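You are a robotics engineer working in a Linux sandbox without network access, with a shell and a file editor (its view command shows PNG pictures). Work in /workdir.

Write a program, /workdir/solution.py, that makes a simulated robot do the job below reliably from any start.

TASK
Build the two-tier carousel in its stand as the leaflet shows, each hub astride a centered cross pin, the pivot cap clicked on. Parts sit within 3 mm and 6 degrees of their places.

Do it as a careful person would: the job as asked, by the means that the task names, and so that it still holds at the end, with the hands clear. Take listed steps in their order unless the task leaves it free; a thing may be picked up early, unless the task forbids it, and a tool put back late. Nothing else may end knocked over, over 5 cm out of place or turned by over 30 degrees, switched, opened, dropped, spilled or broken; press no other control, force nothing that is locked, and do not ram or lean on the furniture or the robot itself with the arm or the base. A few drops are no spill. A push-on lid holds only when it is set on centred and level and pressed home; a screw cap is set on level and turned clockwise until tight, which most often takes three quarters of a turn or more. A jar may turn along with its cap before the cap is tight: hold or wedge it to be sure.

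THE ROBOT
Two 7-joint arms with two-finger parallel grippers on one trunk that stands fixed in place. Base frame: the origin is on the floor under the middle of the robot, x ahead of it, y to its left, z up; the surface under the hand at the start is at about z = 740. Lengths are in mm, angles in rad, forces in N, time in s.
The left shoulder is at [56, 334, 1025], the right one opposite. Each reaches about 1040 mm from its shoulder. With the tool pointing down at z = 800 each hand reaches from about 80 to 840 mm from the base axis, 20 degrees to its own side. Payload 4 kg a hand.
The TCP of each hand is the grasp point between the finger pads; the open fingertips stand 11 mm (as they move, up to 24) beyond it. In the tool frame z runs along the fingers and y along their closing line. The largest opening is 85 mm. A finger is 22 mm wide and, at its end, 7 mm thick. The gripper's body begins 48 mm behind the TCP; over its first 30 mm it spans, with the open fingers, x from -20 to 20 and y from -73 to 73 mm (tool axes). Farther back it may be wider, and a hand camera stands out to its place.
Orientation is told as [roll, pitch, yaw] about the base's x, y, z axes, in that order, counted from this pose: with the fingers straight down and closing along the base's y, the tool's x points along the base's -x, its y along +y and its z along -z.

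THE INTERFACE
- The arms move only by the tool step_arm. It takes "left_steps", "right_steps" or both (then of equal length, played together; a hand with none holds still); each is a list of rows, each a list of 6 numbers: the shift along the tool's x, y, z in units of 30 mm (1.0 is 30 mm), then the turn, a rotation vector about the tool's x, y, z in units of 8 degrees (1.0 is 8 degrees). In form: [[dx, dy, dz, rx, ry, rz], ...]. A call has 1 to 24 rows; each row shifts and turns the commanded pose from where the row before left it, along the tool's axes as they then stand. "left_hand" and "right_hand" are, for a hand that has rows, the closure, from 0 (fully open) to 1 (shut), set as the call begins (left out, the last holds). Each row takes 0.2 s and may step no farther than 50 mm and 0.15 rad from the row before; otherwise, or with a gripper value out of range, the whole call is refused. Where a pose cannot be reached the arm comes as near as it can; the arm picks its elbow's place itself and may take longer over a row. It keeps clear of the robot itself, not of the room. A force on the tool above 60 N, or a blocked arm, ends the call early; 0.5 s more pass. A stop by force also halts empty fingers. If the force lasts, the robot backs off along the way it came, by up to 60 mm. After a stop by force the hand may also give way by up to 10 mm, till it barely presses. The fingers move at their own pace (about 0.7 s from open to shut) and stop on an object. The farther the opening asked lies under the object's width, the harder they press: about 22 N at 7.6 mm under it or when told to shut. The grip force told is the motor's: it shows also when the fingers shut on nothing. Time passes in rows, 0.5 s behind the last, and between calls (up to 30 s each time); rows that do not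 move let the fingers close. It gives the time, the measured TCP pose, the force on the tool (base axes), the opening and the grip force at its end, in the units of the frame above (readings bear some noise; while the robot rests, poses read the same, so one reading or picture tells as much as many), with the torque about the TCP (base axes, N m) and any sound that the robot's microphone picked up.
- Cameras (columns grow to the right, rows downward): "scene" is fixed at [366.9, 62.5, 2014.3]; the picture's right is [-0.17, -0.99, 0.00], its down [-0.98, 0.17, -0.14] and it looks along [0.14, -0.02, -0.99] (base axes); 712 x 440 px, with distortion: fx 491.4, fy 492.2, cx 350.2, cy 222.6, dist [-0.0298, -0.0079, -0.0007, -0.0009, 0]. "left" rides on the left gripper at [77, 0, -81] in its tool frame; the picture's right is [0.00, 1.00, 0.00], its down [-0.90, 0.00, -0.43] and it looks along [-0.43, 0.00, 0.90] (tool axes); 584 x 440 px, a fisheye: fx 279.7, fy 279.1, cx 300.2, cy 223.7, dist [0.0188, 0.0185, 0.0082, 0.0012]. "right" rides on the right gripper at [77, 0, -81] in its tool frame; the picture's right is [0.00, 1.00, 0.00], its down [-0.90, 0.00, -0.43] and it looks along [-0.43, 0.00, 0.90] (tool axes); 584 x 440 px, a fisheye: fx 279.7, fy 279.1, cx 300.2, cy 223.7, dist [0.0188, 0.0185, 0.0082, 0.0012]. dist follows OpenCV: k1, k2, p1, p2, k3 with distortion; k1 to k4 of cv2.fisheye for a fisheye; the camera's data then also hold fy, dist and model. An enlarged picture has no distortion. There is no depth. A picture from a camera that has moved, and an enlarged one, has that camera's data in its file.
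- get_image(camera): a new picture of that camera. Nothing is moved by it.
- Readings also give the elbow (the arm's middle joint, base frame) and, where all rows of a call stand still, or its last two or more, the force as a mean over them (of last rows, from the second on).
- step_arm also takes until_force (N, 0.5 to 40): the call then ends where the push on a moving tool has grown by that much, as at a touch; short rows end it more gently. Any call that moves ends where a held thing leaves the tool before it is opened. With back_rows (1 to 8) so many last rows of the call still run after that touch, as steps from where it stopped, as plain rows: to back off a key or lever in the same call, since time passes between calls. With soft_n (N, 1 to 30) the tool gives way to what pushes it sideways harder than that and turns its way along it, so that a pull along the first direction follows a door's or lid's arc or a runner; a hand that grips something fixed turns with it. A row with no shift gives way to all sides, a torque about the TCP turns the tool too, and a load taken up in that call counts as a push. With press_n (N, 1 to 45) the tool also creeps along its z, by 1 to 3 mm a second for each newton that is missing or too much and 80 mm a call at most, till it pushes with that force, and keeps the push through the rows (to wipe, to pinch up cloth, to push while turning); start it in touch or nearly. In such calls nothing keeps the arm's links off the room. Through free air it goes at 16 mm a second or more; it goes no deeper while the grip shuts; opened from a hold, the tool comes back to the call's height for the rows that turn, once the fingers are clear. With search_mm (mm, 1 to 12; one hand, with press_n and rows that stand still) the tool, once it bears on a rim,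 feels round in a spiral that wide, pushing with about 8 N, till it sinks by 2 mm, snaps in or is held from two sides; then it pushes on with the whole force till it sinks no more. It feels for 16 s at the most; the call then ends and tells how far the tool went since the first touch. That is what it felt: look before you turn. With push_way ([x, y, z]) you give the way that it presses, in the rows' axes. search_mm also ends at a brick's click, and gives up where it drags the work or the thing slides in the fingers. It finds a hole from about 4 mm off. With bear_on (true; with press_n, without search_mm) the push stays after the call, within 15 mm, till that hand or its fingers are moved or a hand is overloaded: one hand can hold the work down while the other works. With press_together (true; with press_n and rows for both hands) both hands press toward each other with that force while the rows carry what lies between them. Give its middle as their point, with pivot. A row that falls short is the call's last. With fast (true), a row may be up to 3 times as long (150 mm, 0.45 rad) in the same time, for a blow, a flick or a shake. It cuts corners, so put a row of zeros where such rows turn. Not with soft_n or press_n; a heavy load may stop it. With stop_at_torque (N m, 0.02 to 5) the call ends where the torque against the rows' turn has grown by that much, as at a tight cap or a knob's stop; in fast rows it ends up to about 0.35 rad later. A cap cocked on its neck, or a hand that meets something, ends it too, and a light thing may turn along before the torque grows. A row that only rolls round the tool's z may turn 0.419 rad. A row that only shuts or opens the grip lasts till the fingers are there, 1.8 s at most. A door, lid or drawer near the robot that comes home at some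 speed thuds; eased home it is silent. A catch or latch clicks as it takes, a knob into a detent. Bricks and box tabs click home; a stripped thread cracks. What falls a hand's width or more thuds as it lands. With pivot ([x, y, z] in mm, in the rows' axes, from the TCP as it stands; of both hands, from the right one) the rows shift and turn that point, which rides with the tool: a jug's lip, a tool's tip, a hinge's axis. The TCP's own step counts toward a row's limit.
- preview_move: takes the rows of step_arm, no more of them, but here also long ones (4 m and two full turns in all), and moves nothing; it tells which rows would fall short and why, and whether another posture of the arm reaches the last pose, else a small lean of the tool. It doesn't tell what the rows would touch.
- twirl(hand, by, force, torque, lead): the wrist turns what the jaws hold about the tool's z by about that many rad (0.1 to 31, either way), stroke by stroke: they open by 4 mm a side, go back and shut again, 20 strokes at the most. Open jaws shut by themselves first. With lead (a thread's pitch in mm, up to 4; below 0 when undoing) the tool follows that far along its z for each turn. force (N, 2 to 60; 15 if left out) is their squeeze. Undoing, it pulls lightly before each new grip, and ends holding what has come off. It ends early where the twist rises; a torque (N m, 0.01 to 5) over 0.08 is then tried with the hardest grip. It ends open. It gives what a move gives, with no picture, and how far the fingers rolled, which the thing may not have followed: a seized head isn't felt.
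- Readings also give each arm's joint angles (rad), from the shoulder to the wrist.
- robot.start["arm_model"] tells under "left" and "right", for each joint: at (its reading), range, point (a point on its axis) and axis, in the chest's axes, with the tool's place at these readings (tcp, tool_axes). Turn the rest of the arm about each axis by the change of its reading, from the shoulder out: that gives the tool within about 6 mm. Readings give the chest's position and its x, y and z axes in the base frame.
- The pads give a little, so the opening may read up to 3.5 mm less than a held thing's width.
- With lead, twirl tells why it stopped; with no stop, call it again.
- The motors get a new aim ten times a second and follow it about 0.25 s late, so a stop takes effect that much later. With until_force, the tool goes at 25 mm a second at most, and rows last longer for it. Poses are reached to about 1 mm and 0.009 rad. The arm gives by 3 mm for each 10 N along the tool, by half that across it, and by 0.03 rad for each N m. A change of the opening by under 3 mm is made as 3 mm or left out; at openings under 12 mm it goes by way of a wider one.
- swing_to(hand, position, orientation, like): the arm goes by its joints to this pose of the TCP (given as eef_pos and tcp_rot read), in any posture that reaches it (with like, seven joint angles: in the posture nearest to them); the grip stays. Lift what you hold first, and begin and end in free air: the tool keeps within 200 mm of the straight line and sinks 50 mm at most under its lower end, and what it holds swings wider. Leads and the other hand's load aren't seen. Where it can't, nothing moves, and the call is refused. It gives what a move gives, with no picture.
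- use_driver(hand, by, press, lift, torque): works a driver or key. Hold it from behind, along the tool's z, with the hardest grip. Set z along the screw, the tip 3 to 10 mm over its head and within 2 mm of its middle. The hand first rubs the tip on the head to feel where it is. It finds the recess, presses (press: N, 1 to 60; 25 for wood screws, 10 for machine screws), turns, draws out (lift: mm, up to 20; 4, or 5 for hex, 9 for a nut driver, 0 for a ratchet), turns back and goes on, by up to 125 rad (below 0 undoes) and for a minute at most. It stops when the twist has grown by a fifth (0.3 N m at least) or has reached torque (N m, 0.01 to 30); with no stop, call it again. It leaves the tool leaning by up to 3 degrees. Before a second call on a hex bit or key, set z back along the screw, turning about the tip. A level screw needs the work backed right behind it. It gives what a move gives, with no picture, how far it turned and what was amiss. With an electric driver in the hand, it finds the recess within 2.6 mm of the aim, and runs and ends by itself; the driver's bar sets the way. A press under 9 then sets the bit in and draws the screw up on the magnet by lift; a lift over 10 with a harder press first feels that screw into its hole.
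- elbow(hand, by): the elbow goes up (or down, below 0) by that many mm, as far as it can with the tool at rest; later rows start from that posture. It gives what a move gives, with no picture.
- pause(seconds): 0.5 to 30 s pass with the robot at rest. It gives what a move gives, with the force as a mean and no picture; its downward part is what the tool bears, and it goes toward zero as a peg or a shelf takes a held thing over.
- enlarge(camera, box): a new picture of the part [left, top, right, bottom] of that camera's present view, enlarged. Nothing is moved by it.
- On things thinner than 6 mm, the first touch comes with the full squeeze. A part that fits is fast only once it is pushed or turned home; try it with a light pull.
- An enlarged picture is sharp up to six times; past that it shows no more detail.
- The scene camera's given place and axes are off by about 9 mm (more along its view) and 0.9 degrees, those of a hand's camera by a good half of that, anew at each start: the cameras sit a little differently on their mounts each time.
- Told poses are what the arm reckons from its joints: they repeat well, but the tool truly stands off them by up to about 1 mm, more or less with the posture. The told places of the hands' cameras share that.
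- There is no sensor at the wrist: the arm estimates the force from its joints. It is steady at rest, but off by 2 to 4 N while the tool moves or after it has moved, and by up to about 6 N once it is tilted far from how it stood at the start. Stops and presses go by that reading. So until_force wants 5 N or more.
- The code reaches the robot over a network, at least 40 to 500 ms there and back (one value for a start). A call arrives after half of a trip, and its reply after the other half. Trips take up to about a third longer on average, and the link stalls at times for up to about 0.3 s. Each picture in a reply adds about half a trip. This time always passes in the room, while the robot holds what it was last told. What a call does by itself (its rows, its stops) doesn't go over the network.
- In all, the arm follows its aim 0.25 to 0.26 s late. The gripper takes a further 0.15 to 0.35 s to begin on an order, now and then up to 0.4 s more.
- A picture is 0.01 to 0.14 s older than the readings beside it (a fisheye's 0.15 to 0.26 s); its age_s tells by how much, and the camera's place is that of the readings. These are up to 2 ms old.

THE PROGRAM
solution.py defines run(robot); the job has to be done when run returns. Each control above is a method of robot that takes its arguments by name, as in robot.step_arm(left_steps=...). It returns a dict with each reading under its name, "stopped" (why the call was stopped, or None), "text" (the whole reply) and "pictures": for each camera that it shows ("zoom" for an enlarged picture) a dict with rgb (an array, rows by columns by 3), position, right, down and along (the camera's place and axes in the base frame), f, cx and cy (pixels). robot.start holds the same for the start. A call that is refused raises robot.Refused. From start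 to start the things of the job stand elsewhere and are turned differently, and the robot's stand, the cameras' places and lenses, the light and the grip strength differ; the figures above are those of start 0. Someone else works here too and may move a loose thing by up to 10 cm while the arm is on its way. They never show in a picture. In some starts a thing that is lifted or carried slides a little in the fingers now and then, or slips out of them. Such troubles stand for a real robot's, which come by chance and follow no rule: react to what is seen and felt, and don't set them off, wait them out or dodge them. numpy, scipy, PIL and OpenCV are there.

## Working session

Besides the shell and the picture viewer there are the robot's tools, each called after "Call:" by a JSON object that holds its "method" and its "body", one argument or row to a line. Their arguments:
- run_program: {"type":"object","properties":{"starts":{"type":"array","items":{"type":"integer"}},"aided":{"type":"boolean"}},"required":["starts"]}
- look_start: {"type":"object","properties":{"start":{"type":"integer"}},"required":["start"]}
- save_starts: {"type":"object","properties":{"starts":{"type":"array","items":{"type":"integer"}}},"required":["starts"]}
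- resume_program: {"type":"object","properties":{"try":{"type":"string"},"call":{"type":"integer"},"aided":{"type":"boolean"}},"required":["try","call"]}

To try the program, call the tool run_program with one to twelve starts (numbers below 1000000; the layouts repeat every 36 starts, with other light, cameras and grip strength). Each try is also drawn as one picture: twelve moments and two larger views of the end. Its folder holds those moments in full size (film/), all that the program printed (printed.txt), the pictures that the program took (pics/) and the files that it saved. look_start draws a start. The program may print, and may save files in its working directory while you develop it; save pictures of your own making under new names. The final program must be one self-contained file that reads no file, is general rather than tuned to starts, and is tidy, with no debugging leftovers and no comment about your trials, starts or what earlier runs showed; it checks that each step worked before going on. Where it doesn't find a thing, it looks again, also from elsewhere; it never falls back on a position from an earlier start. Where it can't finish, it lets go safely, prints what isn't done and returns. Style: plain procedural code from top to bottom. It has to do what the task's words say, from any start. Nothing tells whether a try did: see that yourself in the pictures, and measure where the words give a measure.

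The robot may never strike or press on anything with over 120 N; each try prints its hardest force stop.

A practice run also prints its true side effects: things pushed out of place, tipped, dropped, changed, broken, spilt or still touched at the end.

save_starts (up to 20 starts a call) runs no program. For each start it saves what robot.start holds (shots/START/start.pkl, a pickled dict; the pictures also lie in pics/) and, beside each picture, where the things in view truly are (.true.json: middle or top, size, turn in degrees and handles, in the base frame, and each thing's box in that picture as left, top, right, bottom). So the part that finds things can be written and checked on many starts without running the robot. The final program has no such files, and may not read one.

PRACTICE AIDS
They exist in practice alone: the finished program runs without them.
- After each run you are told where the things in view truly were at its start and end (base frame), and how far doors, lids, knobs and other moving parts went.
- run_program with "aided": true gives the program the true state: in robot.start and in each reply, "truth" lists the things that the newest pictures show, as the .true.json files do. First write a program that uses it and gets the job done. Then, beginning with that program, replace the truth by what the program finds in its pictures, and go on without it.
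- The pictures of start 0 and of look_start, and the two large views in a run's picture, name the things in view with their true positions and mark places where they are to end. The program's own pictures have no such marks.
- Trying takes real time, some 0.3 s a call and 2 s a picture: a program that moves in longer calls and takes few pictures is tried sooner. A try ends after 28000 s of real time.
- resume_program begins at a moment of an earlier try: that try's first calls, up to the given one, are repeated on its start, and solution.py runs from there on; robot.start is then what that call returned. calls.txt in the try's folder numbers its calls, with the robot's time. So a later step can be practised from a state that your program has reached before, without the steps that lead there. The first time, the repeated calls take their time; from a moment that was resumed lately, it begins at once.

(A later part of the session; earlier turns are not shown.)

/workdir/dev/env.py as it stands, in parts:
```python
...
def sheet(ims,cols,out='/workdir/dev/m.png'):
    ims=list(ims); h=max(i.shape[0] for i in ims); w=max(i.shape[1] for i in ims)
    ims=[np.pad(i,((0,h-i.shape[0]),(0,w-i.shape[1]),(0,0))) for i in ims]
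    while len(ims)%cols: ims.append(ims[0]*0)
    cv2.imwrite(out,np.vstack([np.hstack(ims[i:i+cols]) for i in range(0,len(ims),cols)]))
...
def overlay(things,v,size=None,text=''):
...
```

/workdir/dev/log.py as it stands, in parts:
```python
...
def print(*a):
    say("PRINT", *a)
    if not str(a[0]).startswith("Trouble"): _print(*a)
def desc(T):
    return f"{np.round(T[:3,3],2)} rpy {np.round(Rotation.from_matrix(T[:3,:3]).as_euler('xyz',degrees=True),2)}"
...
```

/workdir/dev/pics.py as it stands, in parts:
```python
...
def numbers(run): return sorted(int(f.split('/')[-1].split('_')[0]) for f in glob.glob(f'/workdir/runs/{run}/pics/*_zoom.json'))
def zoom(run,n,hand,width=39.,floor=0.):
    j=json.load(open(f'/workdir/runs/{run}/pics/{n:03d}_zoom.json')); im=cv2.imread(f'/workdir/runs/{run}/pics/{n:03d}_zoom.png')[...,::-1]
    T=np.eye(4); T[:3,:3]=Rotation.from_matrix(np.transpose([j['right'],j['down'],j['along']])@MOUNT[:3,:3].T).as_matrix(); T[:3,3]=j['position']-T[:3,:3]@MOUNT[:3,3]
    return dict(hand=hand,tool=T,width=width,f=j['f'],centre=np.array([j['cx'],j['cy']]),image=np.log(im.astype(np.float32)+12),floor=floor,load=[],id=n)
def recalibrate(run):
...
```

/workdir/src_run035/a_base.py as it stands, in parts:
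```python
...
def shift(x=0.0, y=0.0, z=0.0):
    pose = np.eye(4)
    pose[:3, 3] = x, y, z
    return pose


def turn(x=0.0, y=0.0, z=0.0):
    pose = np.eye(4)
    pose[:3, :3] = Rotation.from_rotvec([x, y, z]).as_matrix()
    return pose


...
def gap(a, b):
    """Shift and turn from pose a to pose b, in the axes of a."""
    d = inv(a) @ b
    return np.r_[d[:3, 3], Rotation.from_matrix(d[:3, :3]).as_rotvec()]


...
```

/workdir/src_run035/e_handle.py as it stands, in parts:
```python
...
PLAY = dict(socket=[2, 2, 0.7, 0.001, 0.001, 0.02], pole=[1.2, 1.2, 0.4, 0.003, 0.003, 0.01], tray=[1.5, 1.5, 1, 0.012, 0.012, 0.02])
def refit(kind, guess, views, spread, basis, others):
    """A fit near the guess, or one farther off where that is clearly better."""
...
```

View /workdir/dev/m.png

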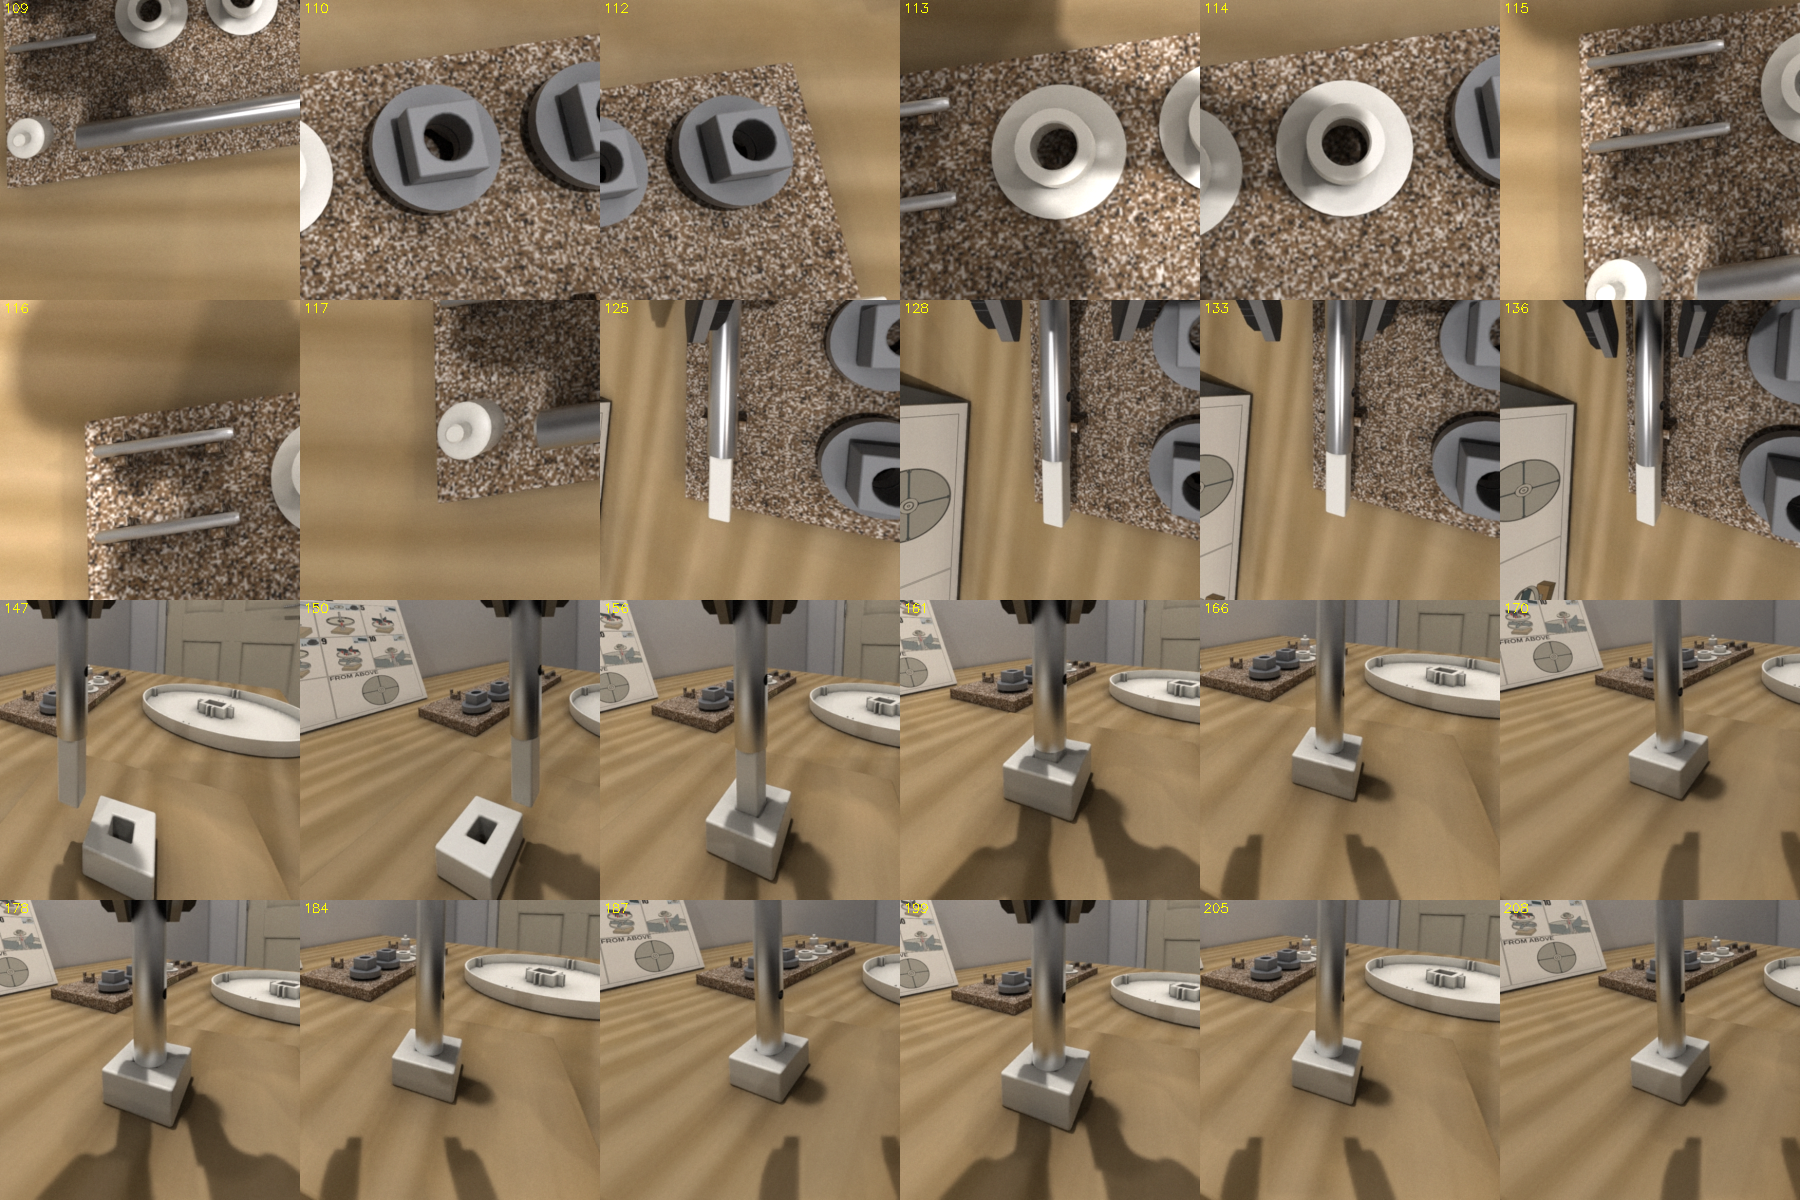

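```bash
cd /workdir; cat > dev/t5.py <<'E'
exec(open('/workdir/dev/pics.py').read())
run='035_start22'; recalibrate(run); N=numbers(run)
V=[zoom(run,n,'right',19.) for n in (147,150)]
sock,s=max((refit('socket',shift(484.5,-75.5,796)@turn(z=math.radians(15)),V,PLAY['socket'],None,()) for _ in (0,)),key=lambda r:r[1]); print(desc(sock),s)
ims=[]
for a,b in ((166,170),(184,187),(205,208),(417,420)):
    V=[zoom(run,n,'right',39.,776) for n in (a,b)]
    so,s=refit('socket',sock,V,PLAY['socket'],None,[('pole',sock)]); print(a,'socket',desc(so),round(s,2))
    for dz in (0,3,5,8):
        p,s=refit('pole',so@shift(z=dz),V,[1,1,1.5,0.012,0.012,0.015],None,[('socket',so)]); print('   ',dz,round(s,2),gap(so,p)*[1,1,1,57,57,57])
        if dz in (0,8) and a<190: ims+= [overlay([('pole',p,[('socket',so)])],v,450,f'{a} {dz} {s:.2f}') for v in V]
sheet(ims,4)
E
python3 dev/t5.py; grep -h "RESULT pole" runs/03[1-4]*/log.txt runs/02[5-7]*/log.txt | cut -c1-90 | awk '{print $3}' | tr '\n' ' '
```

```text
[485.63 -75.59 795.45] rpy [-0.01 -0.   15.11] 0.6144439891343308
166 socket [485.17 -75.45 795.01] rpy [-0.01 -0.   15.28] 0.45
    0 0.51 [ 0.2  -1.15  0.08  0.31  0.22  0.13]
    3 0.5 [ 0.14 -0.99  0.23  0.3   0.19  0.09]
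    5 0.43 [ 0.25 -1.29 -0.04  0.44  0.3   0.65]
    8 0.35 [ 0.12 -0.88  8.83 -0.03 -0.17  0.12]
184 socket [485.   -75.21 795.1 ] rpy [-0.01 -0.   15.09] 0.56
    0 0.49 [-0.06 -0.67  0.4   0.07  0.06  0.01]
    3 0.48 [-0.11 -0.47  0.61  0.1   0.03 -0.04]
    5 0.35 [-0.13 -0.78  6.89  0.26  0.25  0.18]
    8 0.36 [-0.15 -0.44  9.9  -0.11 -0.2   0.1 ]
205 socket [485.21 -75.4  795.05] rpy [-0.01 -0.01 15.15] 0.55
    0 0.53 [ 0.   -0.83  0.33  0.13  0.12  0.06]
    3 0.52 [-0.05 -0.68  0.48  0.15  0.1   0.04]
    5 0.53 [ 0.04 -1.    0.23  0.12  0.16  0.34]
    8 0.36 [-0.02 -0.88  9.41  0.17  0.15  0.13]
417 socket [484.68 -75.34 795.56] rpy [-0.01 -0.   15.16] 0.52
    0 0.4 [ 0.32 -1.2  -0.33  0.4   0.06  0.07]
    3 0.49 [ 0.3  -1.09 -0.05  0.4   0.05  0.04]
    5 0.42 [ 0.29 -1.38  5.99  0.34  0.11  0.14]
    8 0.42 [ 0.32 -1.35  8.89  0.37  0.1   0.16]
0.33 0.32 0.39 0.3 0.36 0.27 0.31 0.43 0.19 0.15 0.49 0.19 0.17 0.4 0.6 0.45 0.19 0.31 0.25 0.26 0.34 0.19 0.3 0.59 0.32 0.35 0.17 0.16 0.28 0.35 0.22 0.14 0.28 0.25 0.58 0.31 0.36 0.32 0.64 0.41 0.46 0.36 0.47 0.22 
```

View /workdir/dev/m.png

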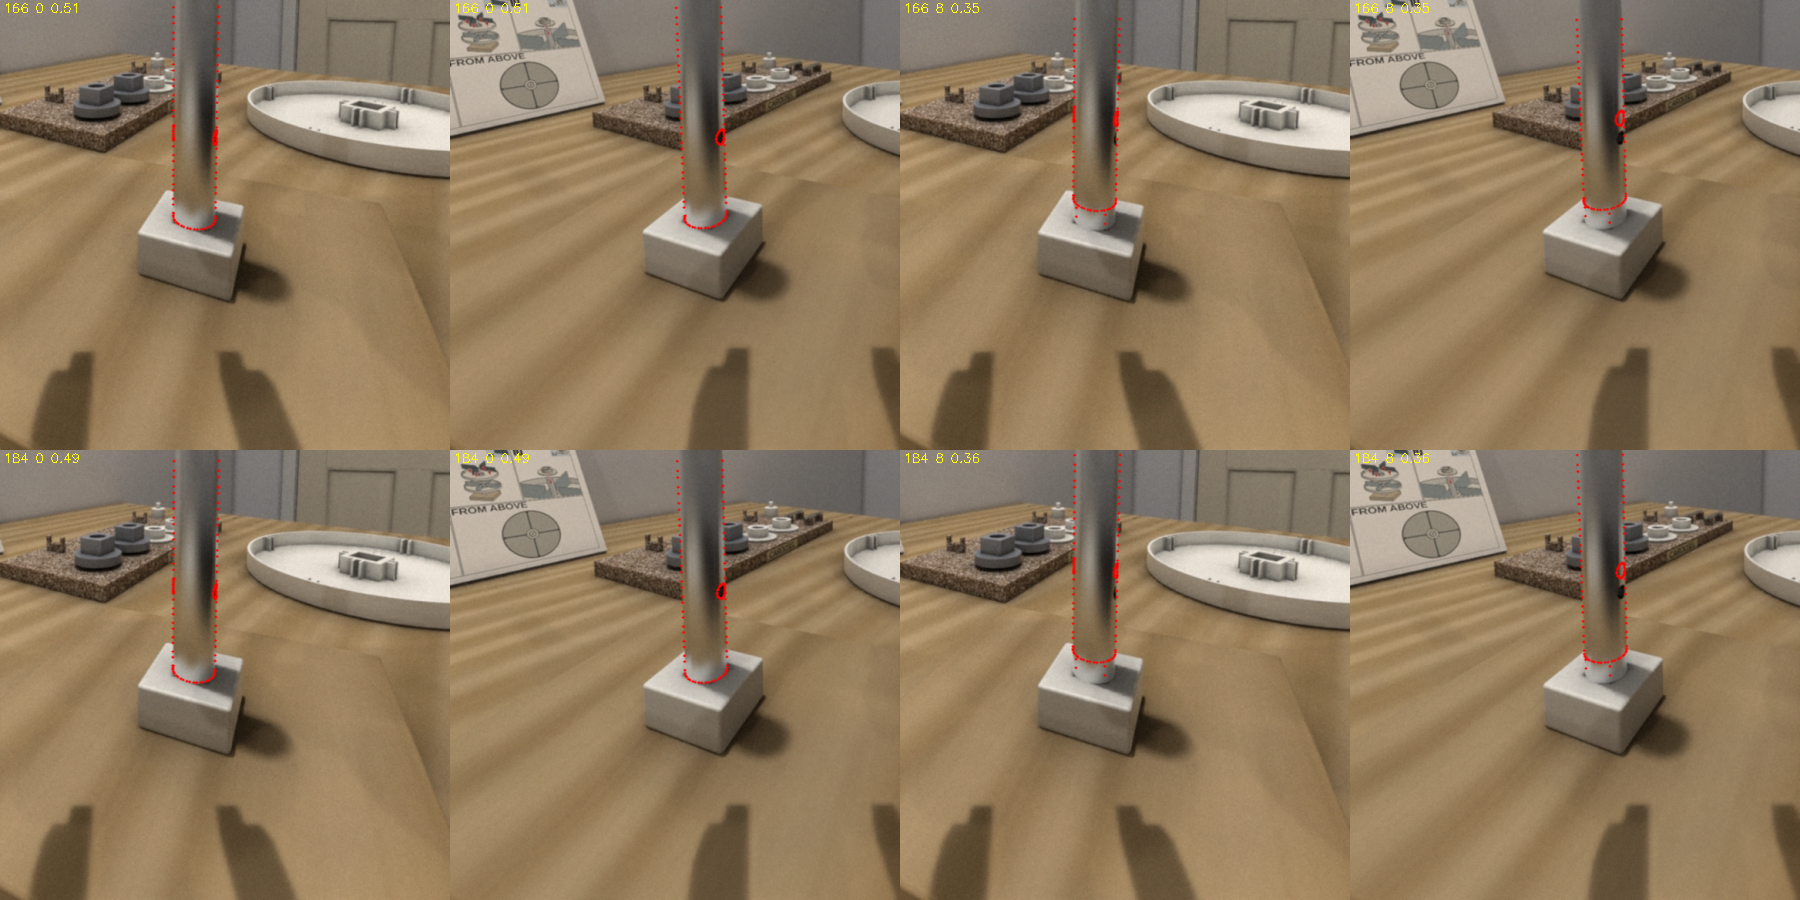

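```bash
cd /workdir; cat > dev/t5.py <<'E'
exec(open('/workdir/dev/pics.py').read())
run='035_start31'; recalibrate(run); N=numbers(run)
V=[zoom(run,n,'left') for n in N[-75:]]
k=max(i for i,v in enumerate(V) if v['tool'][0,3]>600 and v['tool'][2,3]<830)
V=V[k:k+24]
for v in V: print(v['id'],desc(v['tool']),round(v['f']))
sheet([overlay([],v,320,str(v['id'])) for v in V],6)
run='035_start30'; recalibrate(run); N=numbers(run)
V=[zoom(run,n,'right') for n in N]
k=max(i for i,v in enumerate(V) if norm(v['tool'][:3,3]-(698,-480,785))<40)
V=V[k:k+18]
for v in V: print(v['id'],desc(v['tool']),round(v['f']))
sheet([overlay([],v,320,str(v['id'])) for v in V],6,'/workdir/dev/m2.png')
E
python3 dev/t5.py
```

```text
left True [ 6.12  1.49 -8.3   0.21  0.16  0.7 ]
right True [ 1.87 -3.2   3.61 -0.15  0.04 -0.25]Traceback (most recent call last):
  File "/workdir/dev/t5.py", line 4, in <module>
    k=max(i for i,v in enumerate(V) if v['tool'][0,3]>600 and v['tool'][2,3]<830)
ValueError: max() iterable argument is empty
```

View /workdir/dev/m.png

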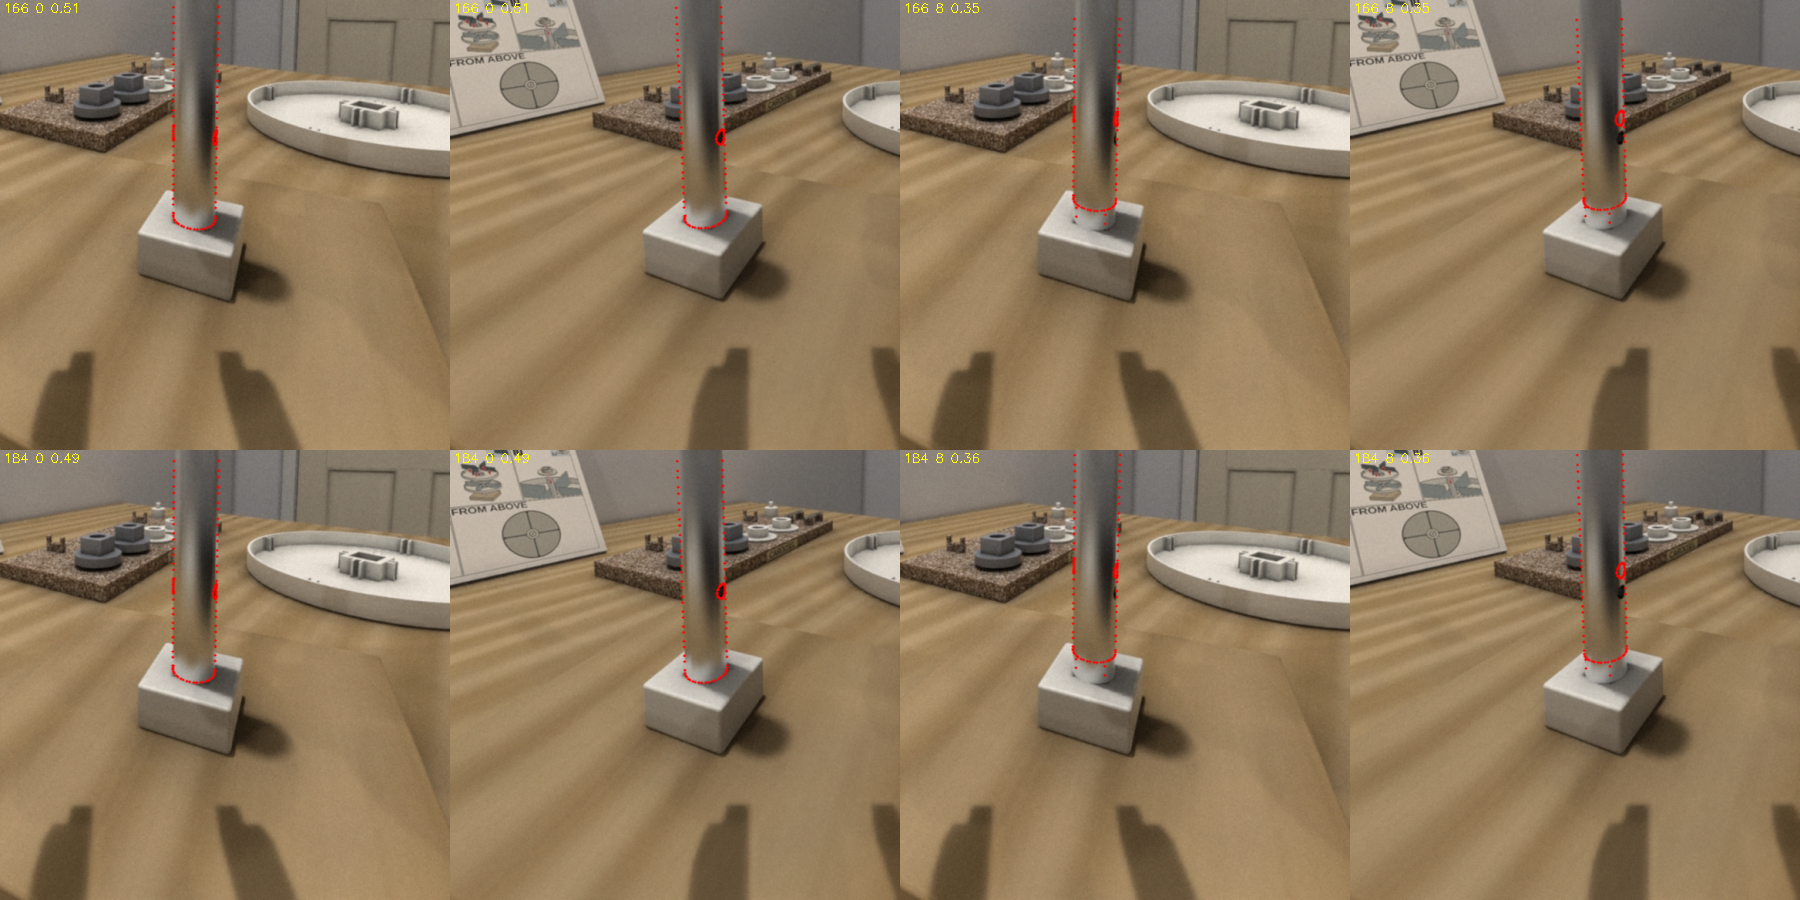

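View /workdir/dev/m2.png

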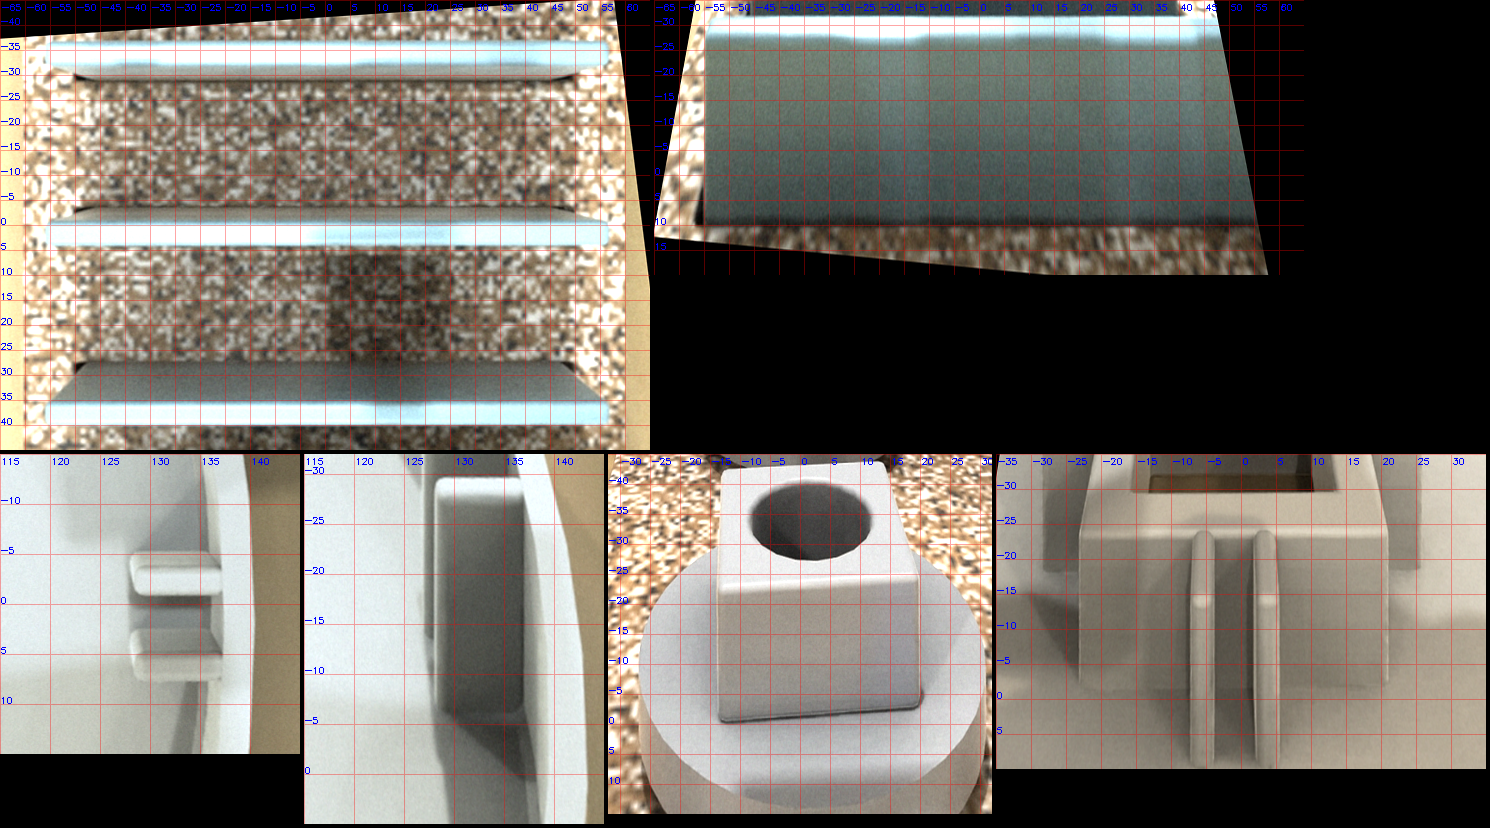

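```bash
cd /workdir && ls && wc -l src/*.py
```

```text
dev
pics
runs
shots
solution.py
src
src_old018
src_old019
src_old021
src_old024
src_old027
src_old031
src_old033
src_old034
src_old035
src_run035
start0
  201 src/a_base.py
  141 src/b_vision.py
  330 src/c_arms.py
  372 src/d_find.py
  713 src/e_handle.py
   37 src/f_run.py
 1794 total
```

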